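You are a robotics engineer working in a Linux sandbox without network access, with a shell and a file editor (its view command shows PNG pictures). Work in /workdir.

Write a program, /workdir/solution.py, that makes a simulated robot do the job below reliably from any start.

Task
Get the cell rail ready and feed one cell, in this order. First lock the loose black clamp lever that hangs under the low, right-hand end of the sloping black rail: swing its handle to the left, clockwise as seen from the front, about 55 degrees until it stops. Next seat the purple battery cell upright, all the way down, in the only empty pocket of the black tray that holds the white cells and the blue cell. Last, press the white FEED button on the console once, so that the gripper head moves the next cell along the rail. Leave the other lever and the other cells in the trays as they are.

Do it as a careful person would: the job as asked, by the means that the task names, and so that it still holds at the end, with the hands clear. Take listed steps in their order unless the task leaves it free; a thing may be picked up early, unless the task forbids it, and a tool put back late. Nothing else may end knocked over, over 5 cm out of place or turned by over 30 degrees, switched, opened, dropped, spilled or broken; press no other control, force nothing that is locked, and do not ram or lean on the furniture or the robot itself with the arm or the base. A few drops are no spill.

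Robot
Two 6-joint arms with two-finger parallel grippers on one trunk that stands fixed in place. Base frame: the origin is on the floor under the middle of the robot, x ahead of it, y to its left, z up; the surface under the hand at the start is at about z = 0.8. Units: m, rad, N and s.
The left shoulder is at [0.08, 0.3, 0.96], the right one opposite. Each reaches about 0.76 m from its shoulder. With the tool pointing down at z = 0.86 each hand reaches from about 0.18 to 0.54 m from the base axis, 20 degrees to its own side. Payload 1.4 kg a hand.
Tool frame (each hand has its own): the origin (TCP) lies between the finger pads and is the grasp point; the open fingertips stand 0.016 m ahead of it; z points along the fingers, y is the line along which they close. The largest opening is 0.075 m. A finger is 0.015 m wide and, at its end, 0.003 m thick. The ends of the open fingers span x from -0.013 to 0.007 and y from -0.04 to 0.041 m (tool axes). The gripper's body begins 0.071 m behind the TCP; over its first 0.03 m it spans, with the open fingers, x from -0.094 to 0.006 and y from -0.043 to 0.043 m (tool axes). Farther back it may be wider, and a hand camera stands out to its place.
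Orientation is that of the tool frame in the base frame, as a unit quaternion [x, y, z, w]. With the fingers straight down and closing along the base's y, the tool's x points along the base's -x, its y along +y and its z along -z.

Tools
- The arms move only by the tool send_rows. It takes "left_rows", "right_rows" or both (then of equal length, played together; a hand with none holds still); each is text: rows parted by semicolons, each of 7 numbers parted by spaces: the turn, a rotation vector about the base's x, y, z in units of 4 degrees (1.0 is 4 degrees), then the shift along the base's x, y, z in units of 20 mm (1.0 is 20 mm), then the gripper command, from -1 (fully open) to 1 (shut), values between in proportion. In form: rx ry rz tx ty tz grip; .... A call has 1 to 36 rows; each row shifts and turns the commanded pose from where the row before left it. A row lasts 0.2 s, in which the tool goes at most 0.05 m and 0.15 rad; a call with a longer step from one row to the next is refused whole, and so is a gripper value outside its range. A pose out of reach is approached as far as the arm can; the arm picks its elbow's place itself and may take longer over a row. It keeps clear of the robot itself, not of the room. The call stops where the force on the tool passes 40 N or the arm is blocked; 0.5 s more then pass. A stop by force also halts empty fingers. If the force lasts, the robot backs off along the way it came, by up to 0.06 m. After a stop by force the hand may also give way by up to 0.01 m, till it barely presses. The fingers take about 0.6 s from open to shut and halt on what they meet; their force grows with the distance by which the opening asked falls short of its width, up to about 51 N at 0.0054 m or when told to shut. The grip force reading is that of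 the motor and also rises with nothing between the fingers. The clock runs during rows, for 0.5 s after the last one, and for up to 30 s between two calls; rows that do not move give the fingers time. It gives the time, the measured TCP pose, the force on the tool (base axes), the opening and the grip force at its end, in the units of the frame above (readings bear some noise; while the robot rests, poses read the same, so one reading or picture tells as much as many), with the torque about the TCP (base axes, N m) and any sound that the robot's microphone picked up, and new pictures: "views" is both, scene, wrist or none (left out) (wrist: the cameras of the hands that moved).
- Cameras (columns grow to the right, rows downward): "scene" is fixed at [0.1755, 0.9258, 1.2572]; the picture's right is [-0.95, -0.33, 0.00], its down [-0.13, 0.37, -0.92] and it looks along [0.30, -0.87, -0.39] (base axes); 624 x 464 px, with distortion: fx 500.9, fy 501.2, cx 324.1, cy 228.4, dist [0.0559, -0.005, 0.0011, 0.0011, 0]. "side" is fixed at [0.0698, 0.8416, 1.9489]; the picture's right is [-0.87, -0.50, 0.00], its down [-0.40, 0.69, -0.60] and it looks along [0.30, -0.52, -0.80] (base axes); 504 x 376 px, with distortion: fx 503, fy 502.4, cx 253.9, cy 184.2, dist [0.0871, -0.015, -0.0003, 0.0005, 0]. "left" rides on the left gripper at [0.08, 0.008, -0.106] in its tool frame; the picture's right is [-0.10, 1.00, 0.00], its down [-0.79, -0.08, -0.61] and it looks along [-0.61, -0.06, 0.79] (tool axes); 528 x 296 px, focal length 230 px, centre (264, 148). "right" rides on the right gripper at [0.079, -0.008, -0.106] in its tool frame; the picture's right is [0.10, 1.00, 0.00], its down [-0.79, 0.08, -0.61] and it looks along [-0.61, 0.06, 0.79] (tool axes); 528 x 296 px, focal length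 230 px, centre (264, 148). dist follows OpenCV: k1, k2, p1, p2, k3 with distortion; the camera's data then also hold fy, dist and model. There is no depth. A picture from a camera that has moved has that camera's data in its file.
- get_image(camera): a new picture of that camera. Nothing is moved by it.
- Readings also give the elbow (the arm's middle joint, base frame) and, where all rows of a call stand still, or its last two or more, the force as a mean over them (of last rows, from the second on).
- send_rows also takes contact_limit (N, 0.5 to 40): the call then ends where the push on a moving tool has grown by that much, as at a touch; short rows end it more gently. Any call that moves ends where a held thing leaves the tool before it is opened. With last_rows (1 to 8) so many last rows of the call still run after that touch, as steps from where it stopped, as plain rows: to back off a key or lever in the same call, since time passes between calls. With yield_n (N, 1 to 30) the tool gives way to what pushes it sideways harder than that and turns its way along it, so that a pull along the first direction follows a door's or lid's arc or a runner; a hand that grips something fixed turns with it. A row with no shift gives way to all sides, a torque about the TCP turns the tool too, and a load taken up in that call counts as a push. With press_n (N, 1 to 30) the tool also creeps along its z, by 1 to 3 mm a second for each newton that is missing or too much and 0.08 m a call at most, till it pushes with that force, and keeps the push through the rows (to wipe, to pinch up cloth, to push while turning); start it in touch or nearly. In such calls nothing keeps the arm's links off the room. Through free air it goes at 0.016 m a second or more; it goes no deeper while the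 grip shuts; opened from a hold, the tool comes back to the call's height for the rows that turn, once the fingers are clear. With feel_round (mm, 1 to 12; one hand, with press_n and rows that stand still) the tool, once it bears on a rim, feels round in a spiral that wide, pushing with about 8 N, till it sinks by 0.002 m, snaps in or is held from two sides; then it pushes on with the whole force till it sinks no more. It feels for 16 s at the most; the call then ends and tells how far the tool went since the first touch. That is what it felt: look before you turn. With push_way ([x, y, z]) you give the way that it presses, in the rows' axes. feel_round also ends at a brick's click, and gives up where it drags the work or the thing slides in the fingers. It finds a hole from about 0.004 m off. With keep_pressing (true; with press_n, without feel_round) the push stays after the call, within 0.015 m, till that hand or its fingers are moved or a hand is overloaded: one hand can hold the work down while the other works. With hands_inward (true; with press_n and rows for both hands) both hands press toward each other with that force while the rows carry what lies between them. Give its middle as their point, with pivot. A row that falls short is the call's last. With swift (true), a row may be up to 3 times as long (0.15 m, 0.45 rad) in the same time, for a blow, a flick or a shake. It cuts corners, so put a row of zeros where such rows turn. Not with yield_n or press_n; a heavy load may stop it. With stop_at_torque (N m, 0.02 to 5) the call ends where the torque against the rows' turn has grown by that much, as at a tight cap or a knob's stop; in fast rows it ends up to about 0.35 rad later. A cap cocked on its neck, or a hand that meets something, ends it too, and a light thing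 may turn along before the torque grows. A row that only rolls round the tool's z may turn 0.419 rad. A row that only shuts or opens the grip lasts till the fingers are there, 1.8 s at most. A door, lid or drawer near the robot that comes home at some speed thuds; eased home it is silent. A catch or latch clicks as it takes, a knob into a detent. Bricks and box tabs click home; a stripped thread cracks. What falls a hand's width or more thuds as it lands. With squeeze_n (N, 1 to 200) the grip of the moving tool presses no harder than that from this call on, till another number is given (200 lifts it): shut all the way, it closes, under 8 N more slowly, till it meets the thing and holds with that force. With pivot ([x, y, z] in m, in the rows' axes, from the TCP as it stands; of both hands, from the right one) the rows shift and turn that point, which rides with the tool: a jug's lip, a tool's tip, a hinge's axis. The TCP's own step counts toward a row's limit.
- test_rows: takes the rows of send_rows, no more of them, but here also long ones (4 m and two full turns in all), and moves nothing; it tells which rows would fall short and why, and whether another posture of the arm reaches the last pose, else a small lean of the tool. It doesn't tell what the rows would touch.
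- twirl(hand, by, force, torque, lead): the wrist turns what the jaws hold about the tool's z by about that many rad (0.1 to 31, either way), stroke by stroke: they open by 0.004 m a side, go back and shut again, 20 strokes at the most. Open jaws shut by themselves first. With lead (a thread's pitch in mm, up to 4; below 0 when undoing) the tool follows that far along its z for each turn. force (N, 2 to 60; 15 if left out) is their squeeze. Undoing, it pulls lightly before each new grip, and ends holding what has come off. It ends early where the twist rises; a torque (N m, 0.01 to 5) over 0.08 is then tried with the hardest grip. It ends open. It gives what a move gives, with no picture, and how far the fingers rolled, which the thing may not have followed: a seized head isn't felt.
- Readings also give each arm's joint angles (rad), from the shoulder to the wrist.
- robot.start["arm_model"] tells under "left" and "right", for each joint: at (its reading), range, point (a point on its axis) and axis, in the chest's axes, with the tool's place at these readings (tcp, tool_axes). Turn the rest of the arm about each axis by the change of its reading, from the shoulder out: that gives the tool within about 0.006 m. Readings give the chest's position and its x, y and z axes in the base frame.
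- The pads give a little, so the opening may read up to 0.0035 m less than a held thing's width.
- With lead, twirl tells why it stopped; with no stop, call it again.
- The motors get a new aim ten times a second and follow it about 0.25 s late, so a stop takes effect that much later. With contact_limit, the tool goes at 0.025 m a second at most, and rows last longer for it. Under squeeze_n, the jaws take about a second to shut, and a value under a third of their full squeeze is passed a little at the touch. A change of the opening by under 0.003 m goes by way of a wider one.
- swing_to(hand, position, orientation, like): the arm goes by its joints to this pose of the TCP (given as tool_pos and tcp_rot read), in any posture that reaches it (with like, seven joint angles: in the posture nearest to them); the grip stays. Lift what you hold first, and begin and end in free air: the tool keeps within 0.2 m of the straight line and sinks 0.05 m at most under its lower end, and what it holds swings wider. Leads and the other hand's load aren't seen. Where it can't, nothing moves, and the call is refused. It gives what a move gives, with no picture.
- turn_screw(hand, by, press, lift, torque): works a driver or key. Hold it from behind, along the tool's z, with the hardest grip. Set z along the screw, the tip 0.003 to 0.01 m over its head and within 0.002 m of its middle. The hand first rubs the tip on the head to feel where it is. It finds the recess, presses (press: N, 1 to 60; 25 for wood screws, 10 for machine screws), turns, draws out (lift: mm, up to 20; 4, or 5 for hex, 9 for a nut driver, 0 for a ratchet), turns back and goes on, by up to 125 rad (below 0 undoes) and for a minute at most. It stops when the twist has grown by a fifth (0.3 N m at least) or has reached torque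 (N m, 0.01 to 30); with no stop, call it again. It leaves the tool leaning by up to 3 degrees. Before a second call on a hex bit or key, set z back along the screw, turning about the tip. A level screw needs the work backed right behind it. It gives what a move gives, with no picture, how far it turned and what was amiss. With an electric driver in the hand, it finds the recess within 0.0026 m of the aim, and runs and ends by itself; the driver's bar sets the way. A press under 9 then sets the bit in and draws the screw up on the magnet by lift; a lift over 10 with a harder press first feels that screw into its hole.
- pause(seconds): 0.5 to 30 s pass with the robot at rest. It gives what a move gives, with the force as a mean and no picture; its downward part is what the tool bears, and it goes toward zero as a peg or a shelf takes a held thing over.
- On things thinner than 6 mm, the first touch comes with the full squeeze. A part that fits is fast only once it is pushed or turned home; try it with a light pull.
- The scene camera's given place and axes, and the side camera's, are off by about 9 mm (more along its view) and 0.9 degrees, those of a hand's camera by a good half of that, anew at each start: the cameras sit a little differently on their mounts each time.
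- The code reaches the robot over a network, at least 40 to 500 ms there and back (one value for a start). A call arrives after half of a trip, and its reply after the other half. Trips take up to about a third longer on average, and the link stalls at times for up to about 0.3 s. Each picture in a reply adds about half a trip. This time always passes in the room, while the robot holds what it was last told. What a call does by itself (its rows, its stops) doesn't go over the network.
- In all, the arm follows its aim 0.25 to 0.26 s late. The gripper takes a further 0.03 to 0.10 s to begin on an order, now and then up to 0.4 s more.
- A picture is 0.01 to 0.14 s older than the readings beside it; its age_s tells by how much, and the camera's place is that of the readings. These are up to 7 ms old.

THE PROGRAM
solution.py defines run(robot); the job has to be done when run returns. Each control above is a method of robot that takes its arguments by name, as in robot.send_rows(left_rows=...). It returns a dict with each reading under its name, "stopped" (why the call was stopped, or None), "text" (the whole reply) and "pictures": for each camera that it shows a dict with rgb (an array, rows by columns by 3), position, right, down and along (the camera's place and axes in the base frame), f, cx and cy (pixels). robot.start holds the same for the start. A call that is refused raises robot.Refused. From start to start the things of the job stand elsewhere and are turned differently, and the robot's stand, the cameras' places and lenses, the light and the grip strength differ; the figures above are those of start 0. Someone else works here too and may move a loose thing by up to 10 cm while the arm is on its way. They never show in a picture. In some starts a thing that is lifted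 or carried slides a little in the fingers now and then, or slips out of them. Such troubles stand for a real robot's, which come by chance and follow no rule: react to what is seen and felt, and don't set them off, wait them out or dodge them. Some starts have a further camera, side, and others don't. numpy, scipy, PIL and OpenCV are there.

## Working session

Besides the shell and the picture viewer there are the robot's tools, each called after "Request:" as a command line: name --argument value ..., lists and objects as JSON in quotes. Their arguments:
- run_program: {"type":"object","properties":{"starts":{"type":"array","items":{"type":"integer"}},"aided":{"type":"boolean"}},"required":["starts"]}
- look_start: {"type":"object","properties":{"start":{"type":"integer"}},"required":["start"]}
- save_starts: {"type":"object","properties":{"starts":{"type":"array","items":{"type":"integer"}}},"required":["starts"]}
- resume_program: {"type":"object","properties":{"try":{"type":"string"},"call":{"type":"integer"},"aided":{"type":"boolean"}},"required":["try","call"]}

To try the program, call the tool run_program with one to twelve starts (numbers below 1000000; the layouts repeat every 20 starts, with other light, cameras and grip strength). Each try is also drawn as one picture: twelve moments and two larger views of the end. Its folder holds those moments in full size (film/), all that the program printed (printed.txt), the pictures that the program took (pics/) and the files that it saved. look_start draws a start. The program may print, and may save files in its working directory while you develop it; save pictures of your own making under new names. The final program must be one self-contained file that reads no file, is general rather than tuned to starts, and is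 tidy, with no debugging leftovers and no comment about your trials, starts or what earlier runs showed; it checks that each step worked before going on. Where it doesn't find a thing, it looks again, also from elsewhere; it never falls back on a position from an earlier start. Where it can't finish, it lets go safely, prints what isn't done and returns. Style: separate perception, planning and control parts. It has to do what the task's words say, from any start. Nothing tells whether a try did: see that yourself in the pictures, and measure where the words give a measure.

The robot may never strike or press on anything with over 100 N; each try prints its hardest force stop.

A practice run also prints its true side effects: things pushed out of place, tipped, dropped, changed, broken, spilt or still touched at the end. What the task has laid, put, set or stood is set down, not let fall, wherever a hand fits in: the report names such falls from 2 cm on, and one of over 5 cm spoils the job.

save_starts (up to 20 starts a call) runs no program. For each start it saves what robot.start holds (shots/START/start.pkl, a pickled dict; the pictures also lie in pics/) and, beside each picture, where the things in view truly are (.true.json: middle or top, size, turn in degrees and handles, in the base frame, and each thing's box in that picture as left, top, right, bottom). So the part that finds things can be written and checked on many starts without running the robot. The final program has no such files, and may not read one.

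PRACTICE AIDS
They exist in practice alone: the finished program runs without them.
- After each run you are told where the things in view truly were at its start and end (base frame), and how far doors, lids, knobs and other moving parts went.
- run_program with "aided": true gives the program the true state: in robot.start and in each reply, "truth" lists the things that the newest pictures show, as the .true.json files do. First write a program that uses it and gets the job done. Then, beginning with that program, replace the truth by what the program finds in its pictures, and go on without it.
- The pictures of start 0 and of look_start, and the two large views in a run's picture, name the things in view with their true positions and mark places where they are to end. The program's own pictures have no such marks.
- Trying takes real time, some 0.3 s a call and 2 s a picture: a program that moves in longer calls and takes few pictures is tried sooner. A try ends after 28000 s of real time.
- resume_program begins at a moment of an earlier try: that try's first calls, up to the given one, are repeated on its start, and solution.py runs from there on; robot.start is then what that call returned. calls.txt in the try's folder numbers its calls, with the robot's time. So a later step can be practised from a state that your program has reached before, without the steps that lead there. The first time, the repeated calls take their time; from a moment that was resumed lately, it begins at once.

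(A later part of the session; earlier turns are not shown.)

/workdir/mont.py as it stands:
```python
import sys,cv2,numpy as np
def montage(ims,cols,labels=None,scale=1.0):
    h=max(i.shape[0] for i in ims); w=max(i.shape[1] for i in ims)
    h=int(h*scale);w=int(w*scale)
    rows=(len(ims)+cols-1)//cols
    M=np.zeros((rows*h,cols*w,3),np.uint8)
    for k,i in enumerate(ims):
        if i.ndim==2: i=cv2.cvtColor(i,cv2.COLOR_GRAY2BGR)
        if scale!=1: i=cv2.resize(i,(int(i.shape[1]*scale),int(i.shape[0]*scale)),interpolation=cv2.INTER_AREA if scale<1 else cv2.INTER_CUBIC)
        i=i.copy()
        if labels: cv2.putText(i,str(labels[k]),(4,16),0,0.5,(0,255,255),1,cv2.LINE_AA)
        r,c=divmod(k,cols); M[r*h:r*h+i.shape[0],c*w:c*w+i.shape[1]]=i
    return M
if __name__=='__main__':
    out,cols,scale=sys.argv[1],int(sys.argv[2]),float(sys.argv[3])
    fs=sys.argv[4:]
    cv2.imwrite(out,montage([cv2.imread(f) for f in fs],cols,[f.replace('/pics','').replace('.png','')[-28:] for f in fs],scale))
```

View /workdir/v/a.png

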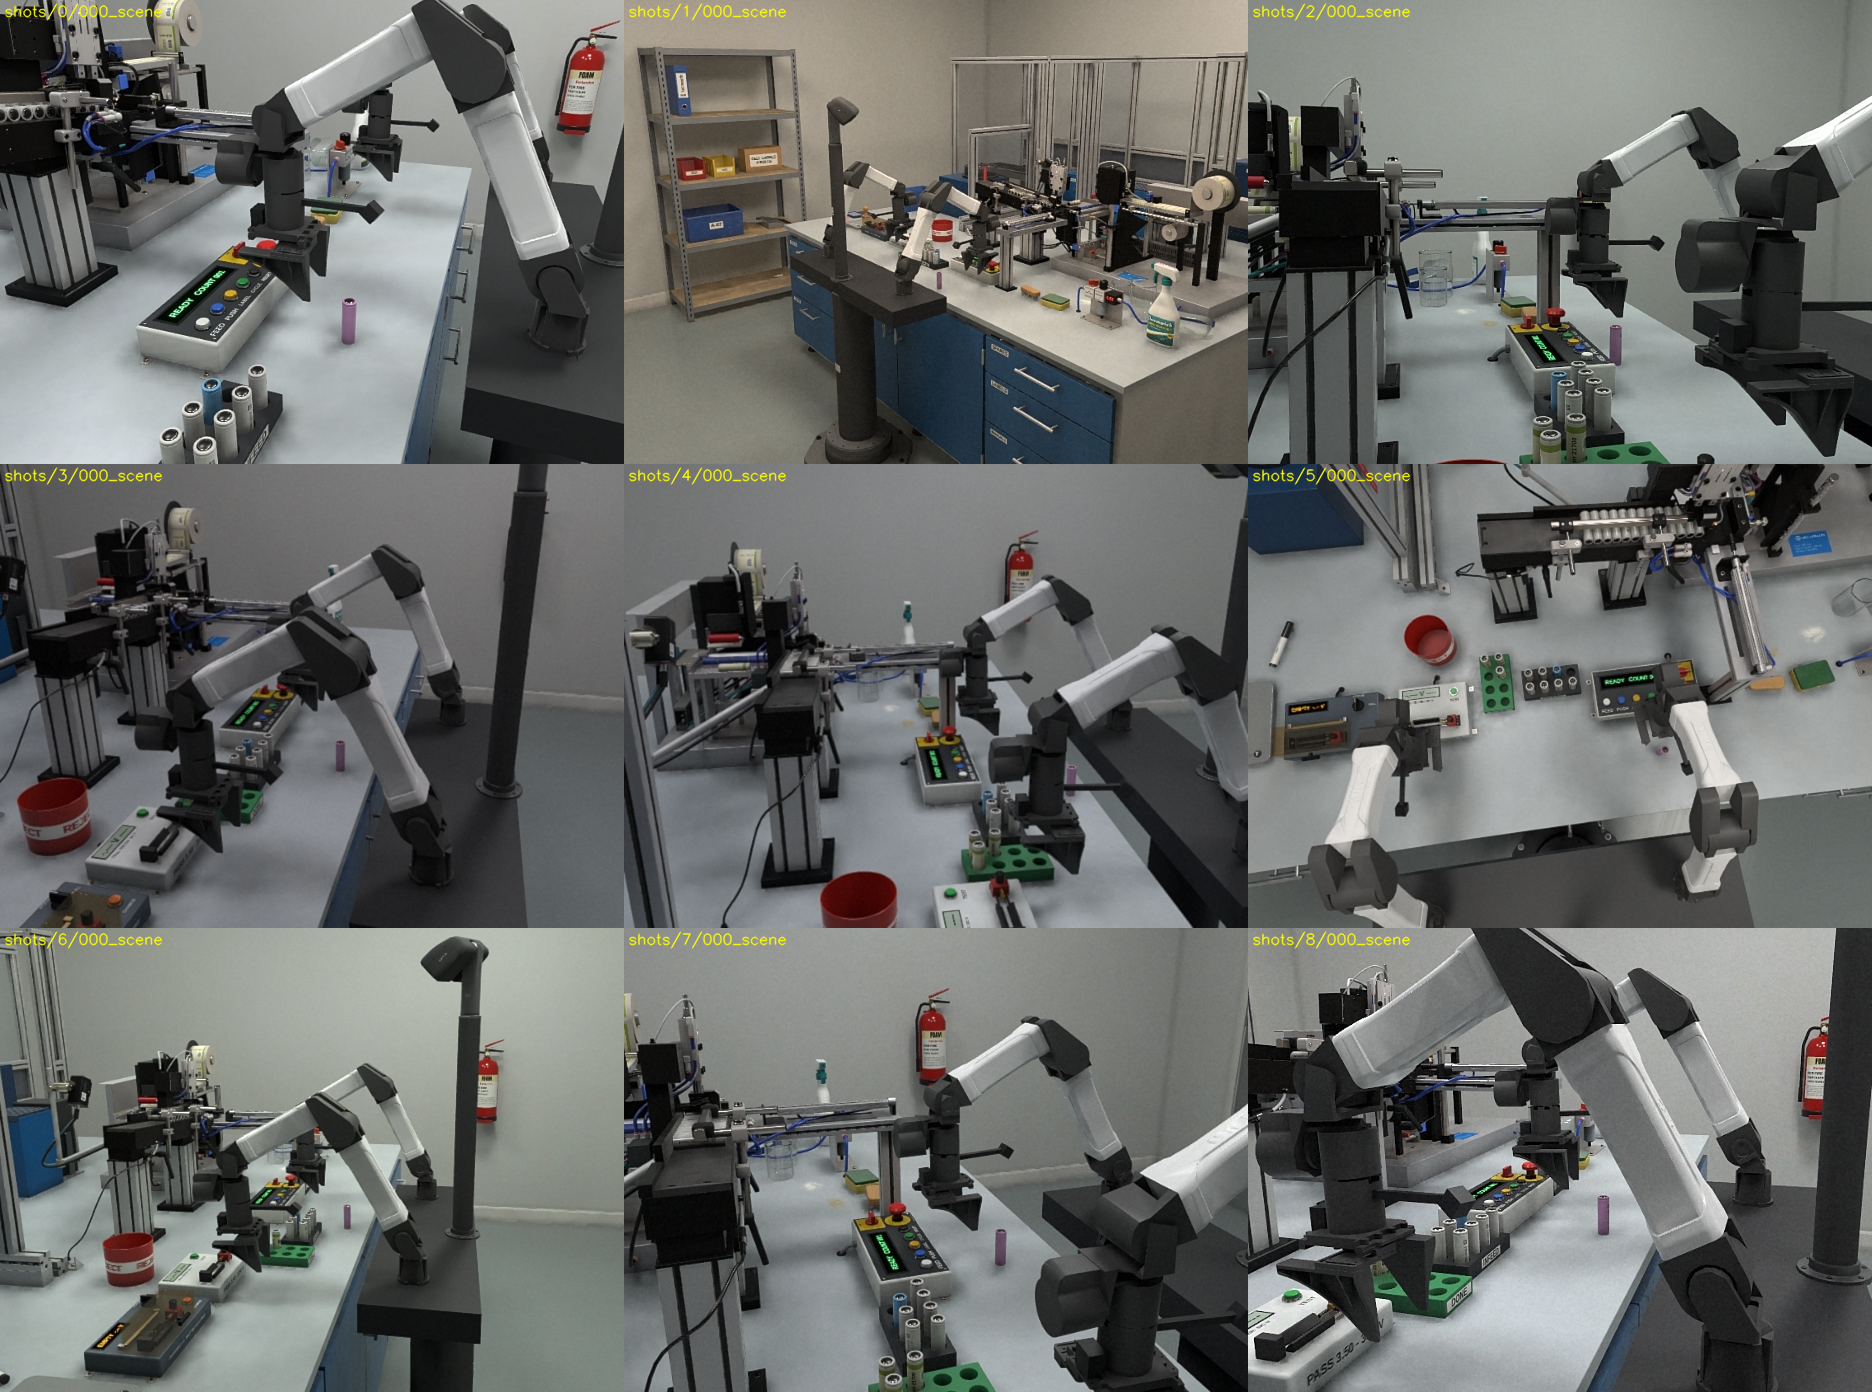

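View /workdir/v/b.png

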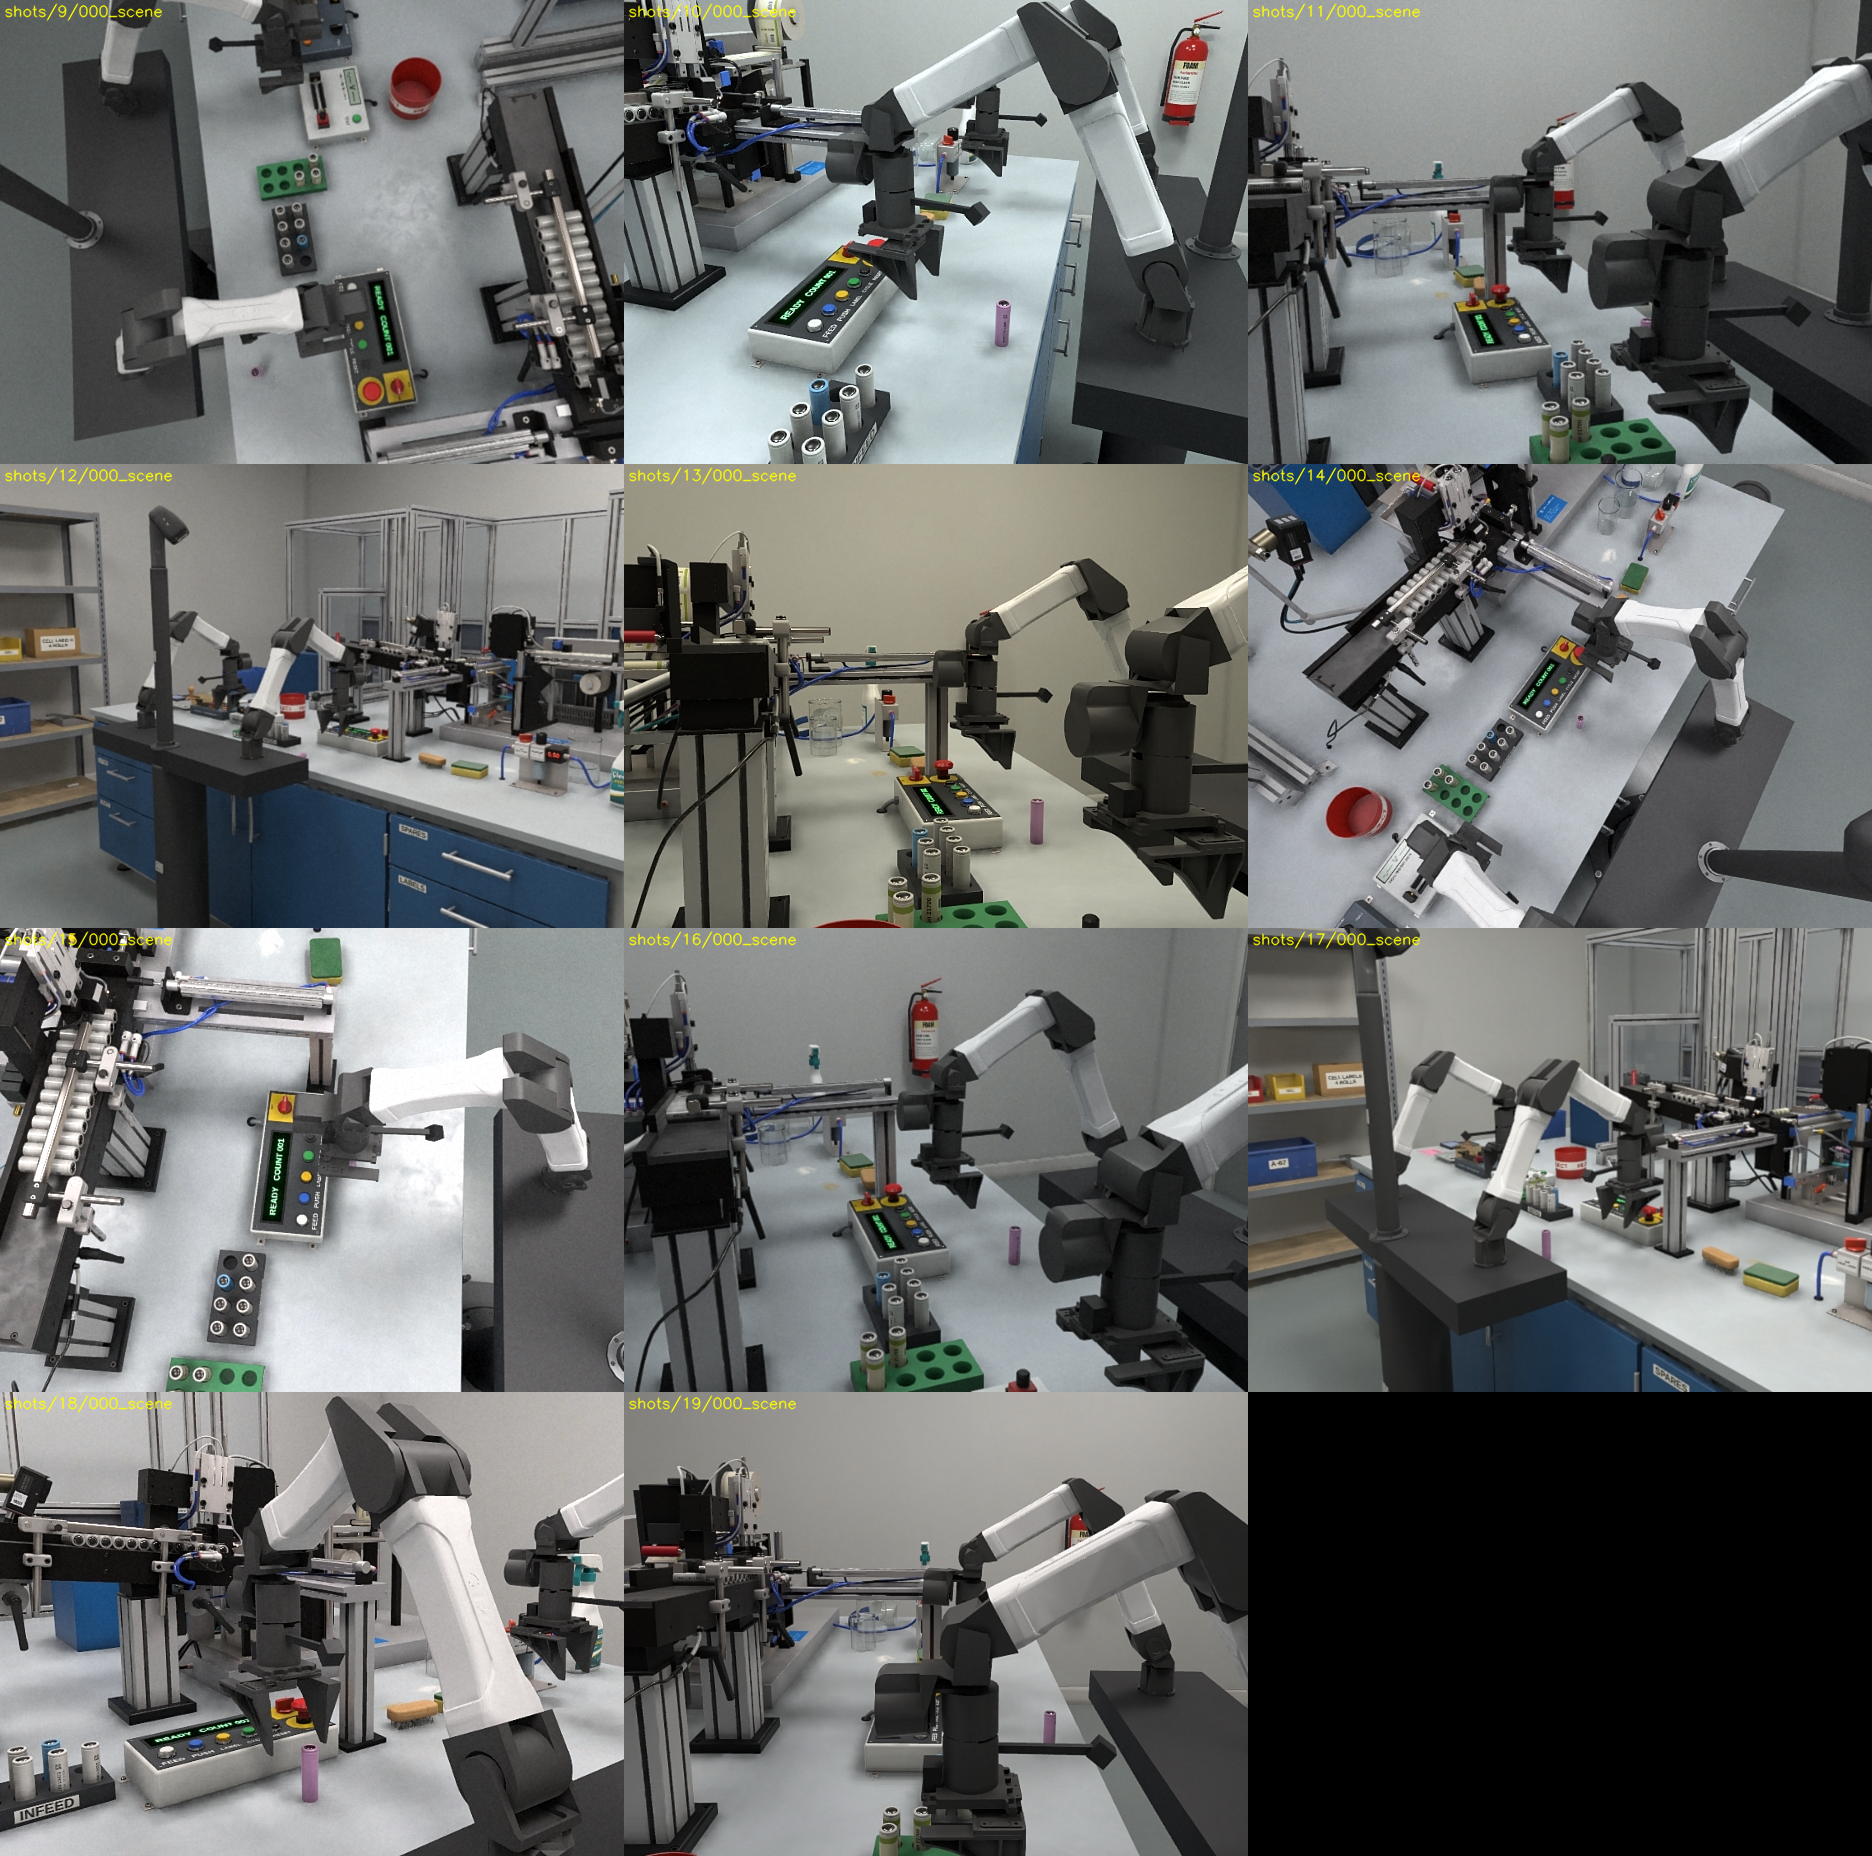

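View /workdir/v/c.png

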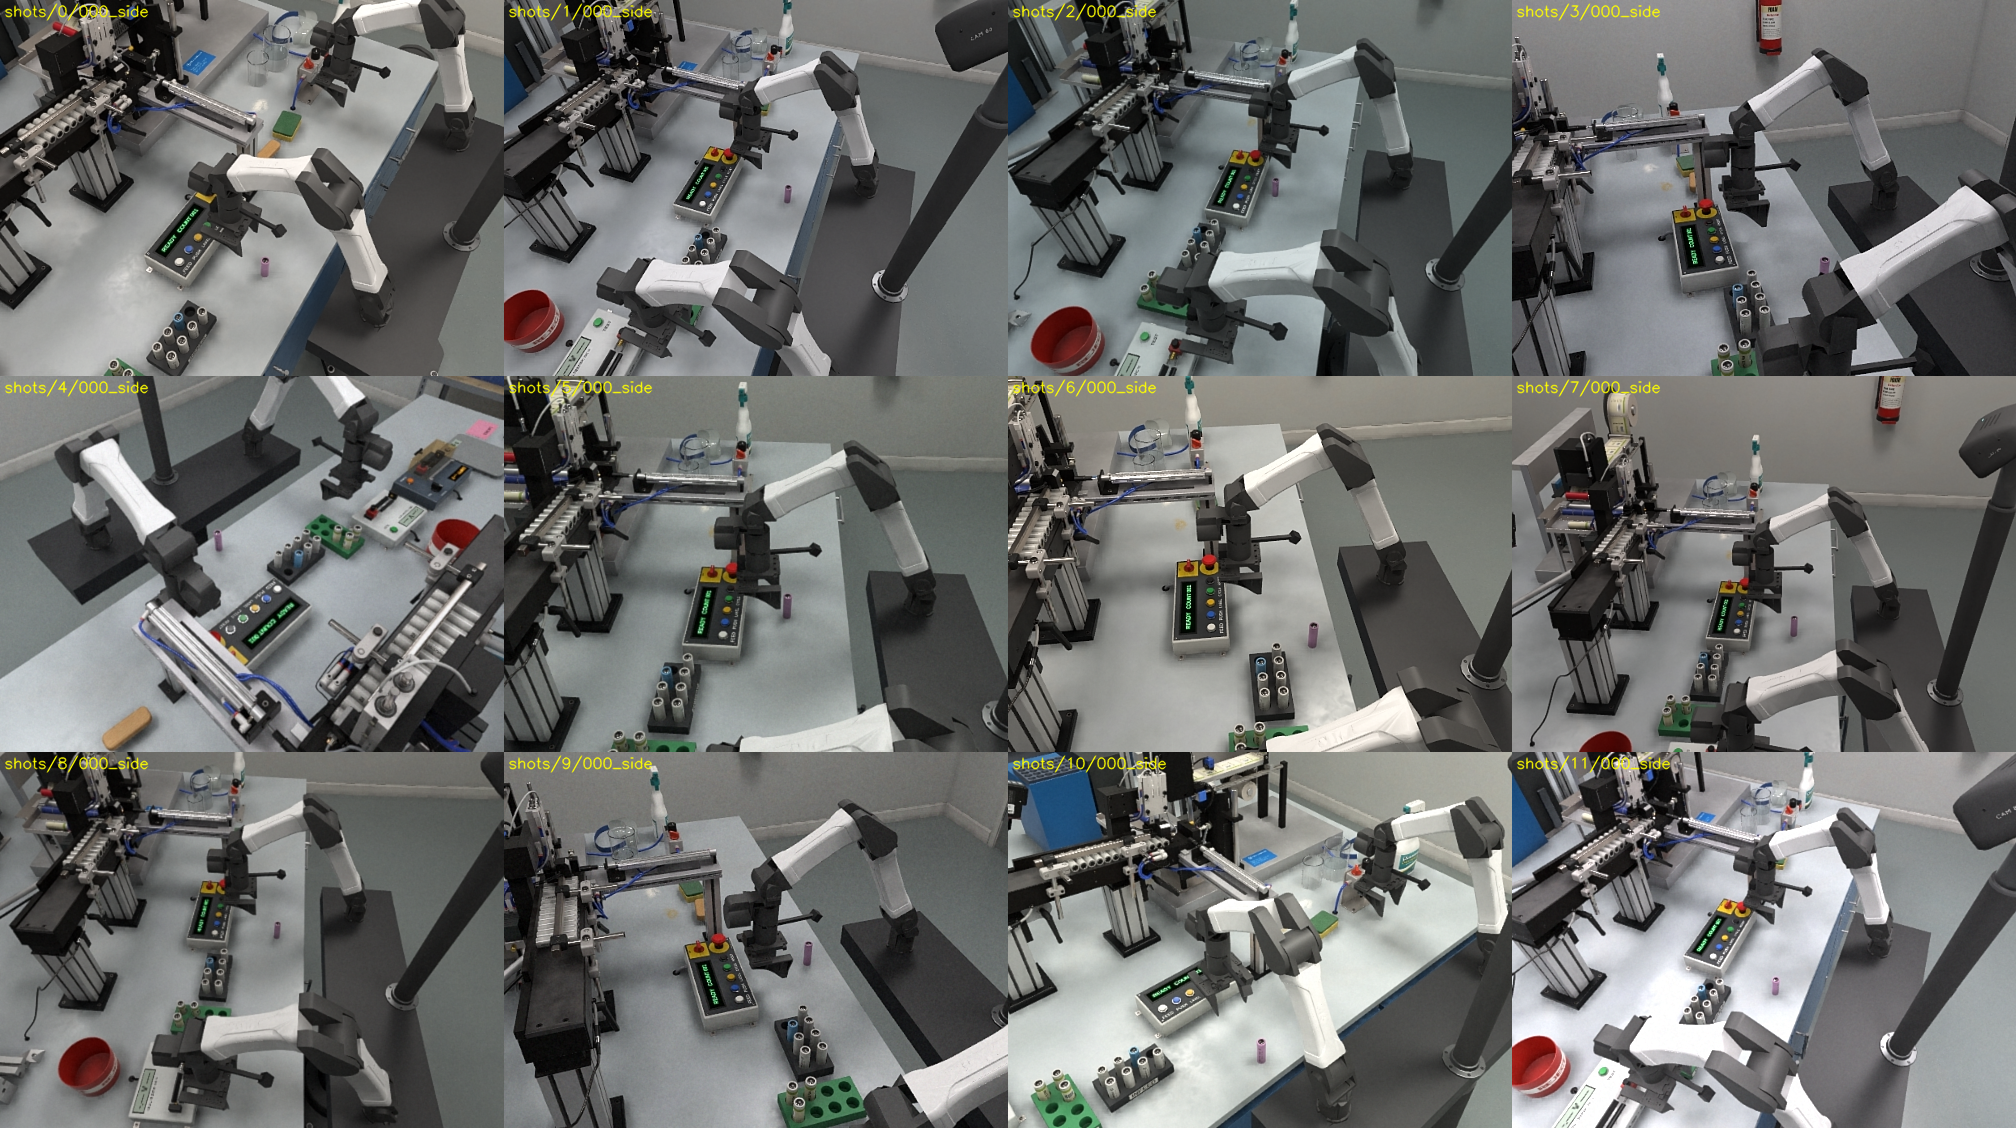

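```bash
cd /workdir; python3 mont.py v/a.png 4 1 shots/0/pics/000_left.png shots/{1,2,3,4,5,6,7,8,9}/pics/000_right.png shots/10/pics/000_left.png shots/{11,12,13,14,15,16,17}/pics/000_right.png shots/18/pics/000_left.png shots/19/pics/000_right.png
python3 - <<'E'
import cv2
a=cv2.imread('shots/18/pics/000_scene.png')
cv2.imwrite('v/b.png',cv2.resize(a[60:464,0:450],None,fx=3.2,fy=3.2,interpolation=cv2.INTER_CUBIC))
E
```

```text
(no output)
```

View /workdir/v/a.png

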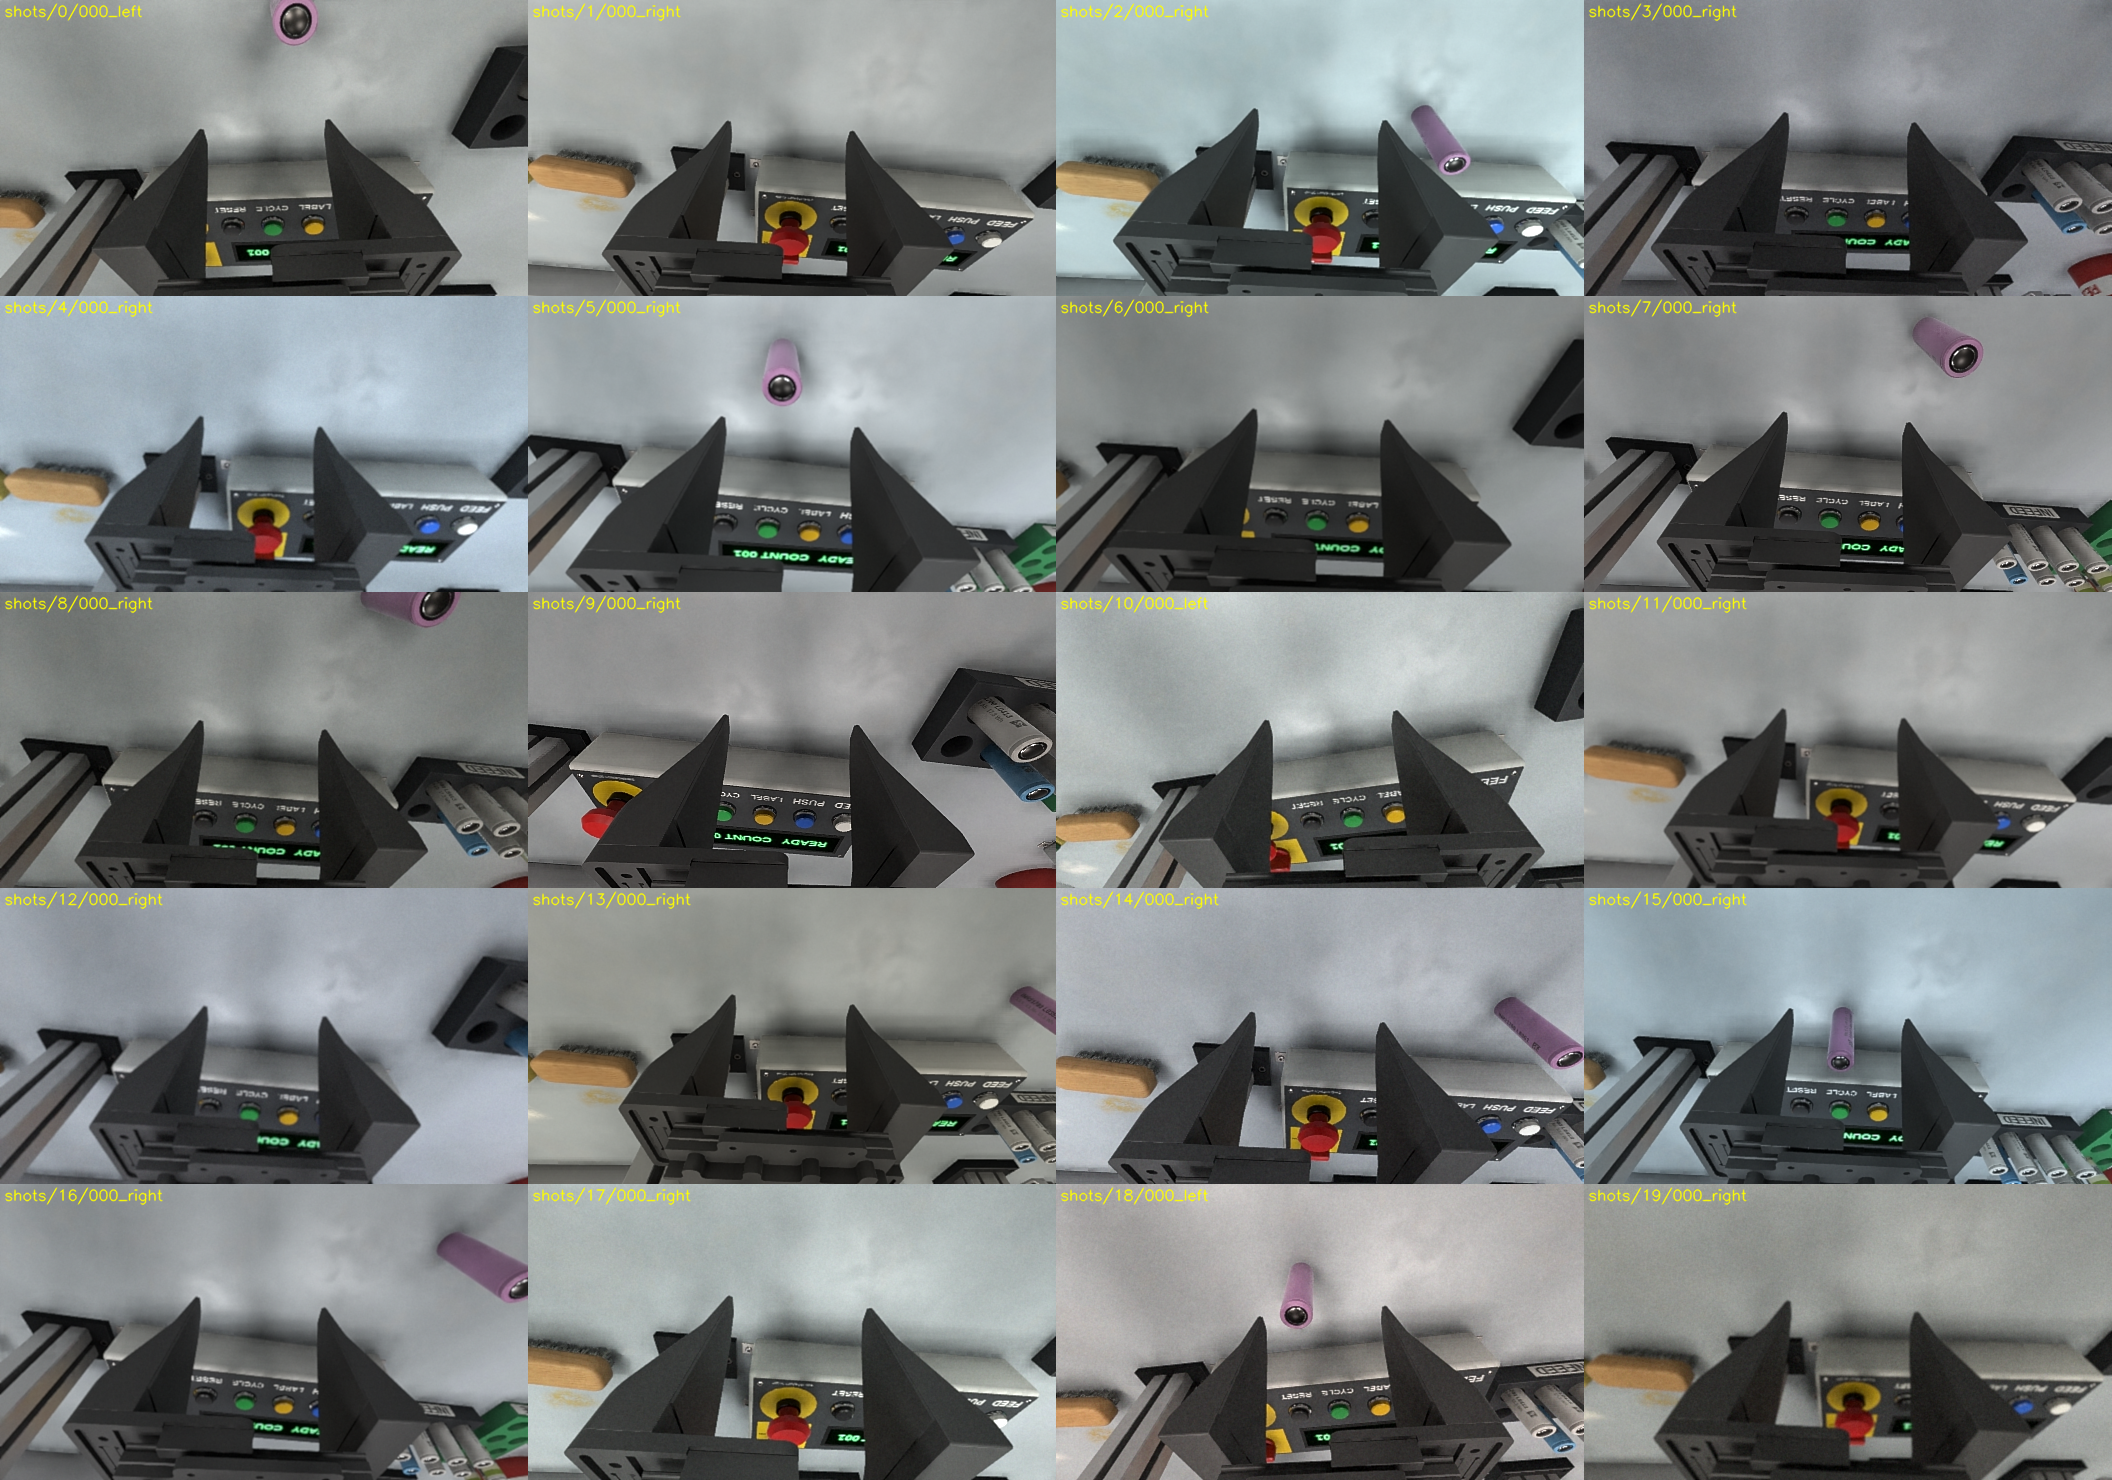

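View /workdir/v/b.png

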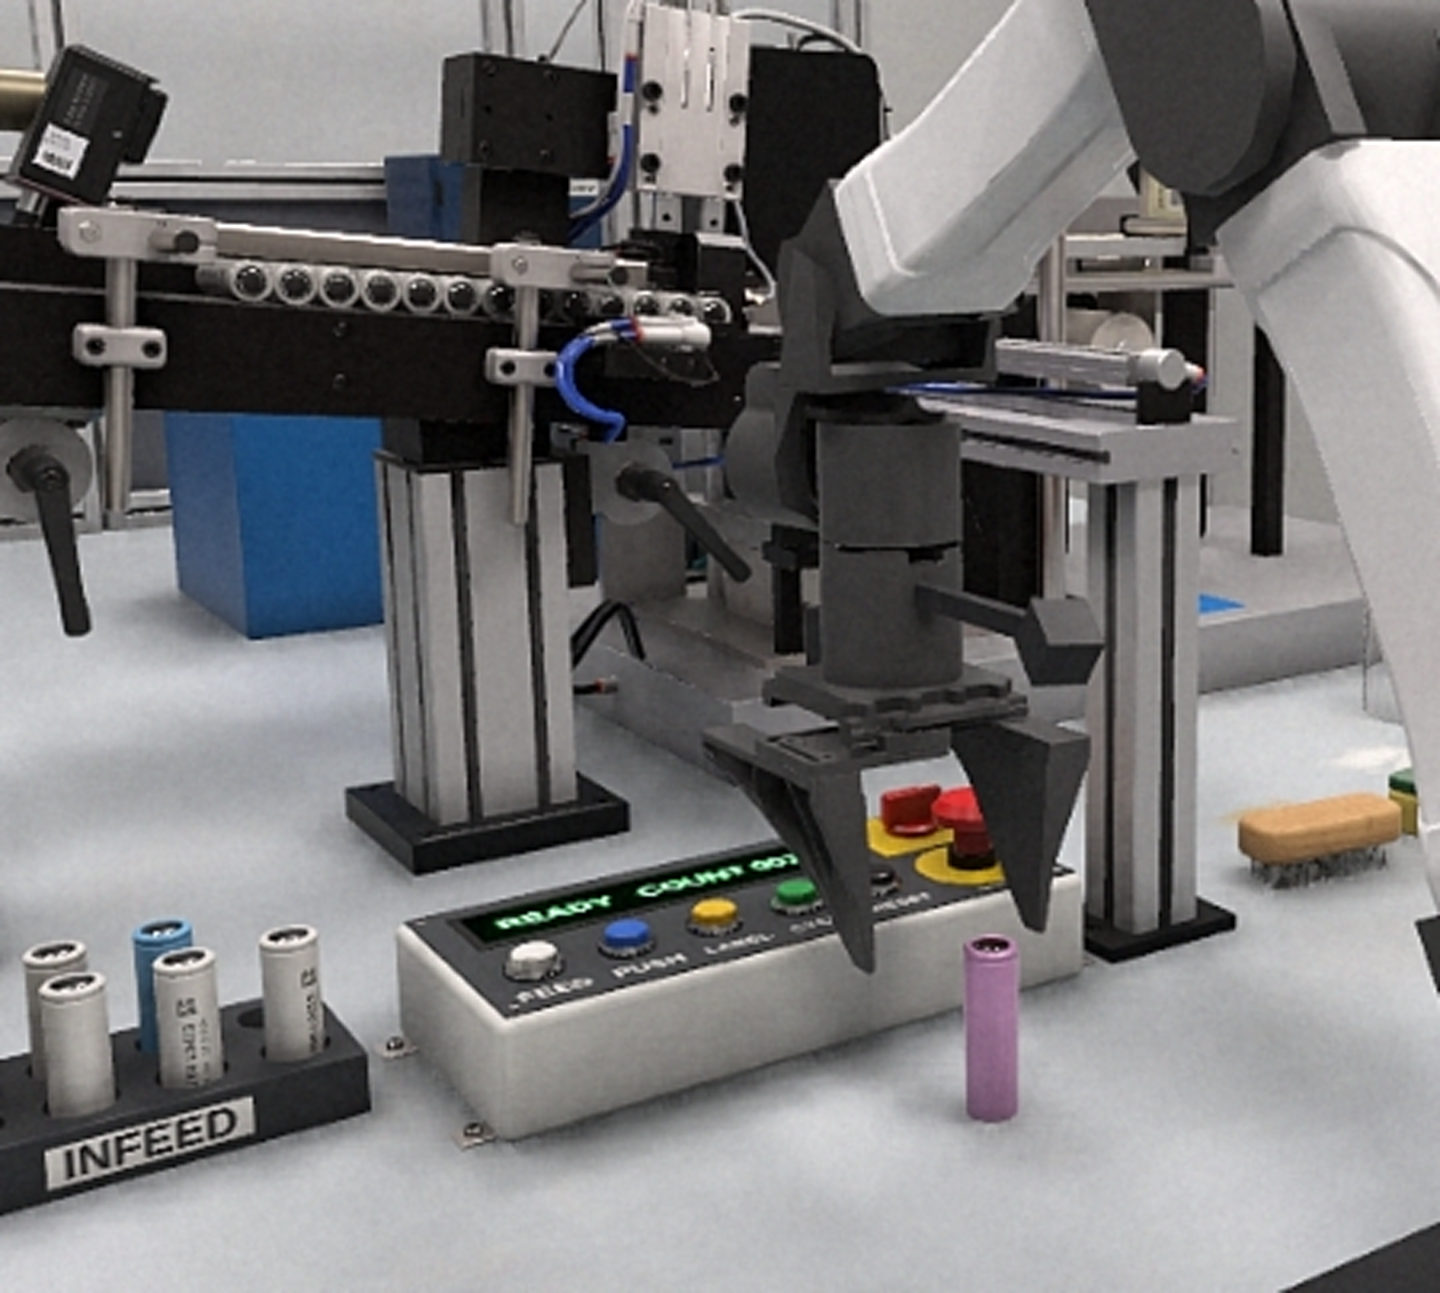

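Request:
save_starts --starts '[20,21,22,23,24,25,26,27,28,29,30,31,32,33,34,35,36,37,38,39]'

```text
shots/20: start.pkl, pics/000_scene.true.json, pics/000_right.true.json, pics/000_left.true.json, pics/000_side.true.json
shots/21: start.pkl, pics/000_scene.true.json, pics/000_right.true.json, pics/000_left.true.json, pics/000_side.true.json
shots/22: start.pkl, pics/000_scene.true.json, pics/000_right.true.json, pics/000_left.true.json, pics/000_side.true.json
shots/23: start.pkl, pics/000_scene.true.json, pics/000_right.true.json, pics/000_left.true.json, pics/000_side.true.json
shots/24: start.pkl, pics/000_scene.true.json, pics/000_right.true.json, pics/000_left.true.json, pics/000_side.true.json
shots/25: start.pkl, pics/000_scene.true.json, pics/000_right.true.json, pics/000_left.true.json, pics/000_side.true.json
shots/26: start.pkl, pics/000_scene.true.json, pics/000_right.true.json, pics/000_left.true.json, pics/000_side.true.json
shots/27: start.pkl, pics/000_scene.true.json, pics/000_right.true.json, pics/000_left.true.json, pics/000_side.true.json
shots/28: start.pkl, pics/000_scene.true.json, pics/000_right.true.json, pics/000_left.true.json, pics/000_side.true.json
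shots/29: start.pkl, pics/000_scene.true.json, pics/000_right.true.json, pics/000_left.true.json, pics/000_side.true.json
shots/30: start.pkl, pics/000_scene.true.json, pics/000_right.true.json, pics/000_left.true.json, pics/000_side.true.json
shots/31: start.pkl, pics/000_scene.true.json, pics/000_right.true.json, pics/000_left.true.json, pics/000_side.true.json
shots/32: start.pkl, pics/000_scene.true.json, pics/000_right.true.json, pics/000_left.true.json, pics/000_side.true.json
shots/33: start.pkl, pics/000_scene.true.json, pics/000_right.true.json, pics/000_left.true.json, pics/000_side.true.json
shots/34: start.pkl, pics/000_scene.true.json, pics/000_right.true.json, pics/000_left.true.json, pics/000_side.true.json
shots/35: start.pkl, pics/000_scene.true.json, pics/000_right.true.json, pics/000_left.true.json, pics/000_side.true.json
shots/36: start.pkl, pics/000_scene.true.json, pics/000_right.true.json, pics/000_left.true.json, pics/000_side.true.json
shots/37: start.pkl, pics/000_scene.true.json, pics/000_right.true.json, pics/000_left.true.json, pics/000_side.true.json
shots/38: start.pkl, pics/000_scene.true.json, pics/000_right.true.json, pics/000_left.true.json, pics/000_side.true.json
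shots/39: start.pkl, pics/000_scene.true.json, pics/000_right.true.json, pics/000_left.true.json, pics/000_side.true.json
```

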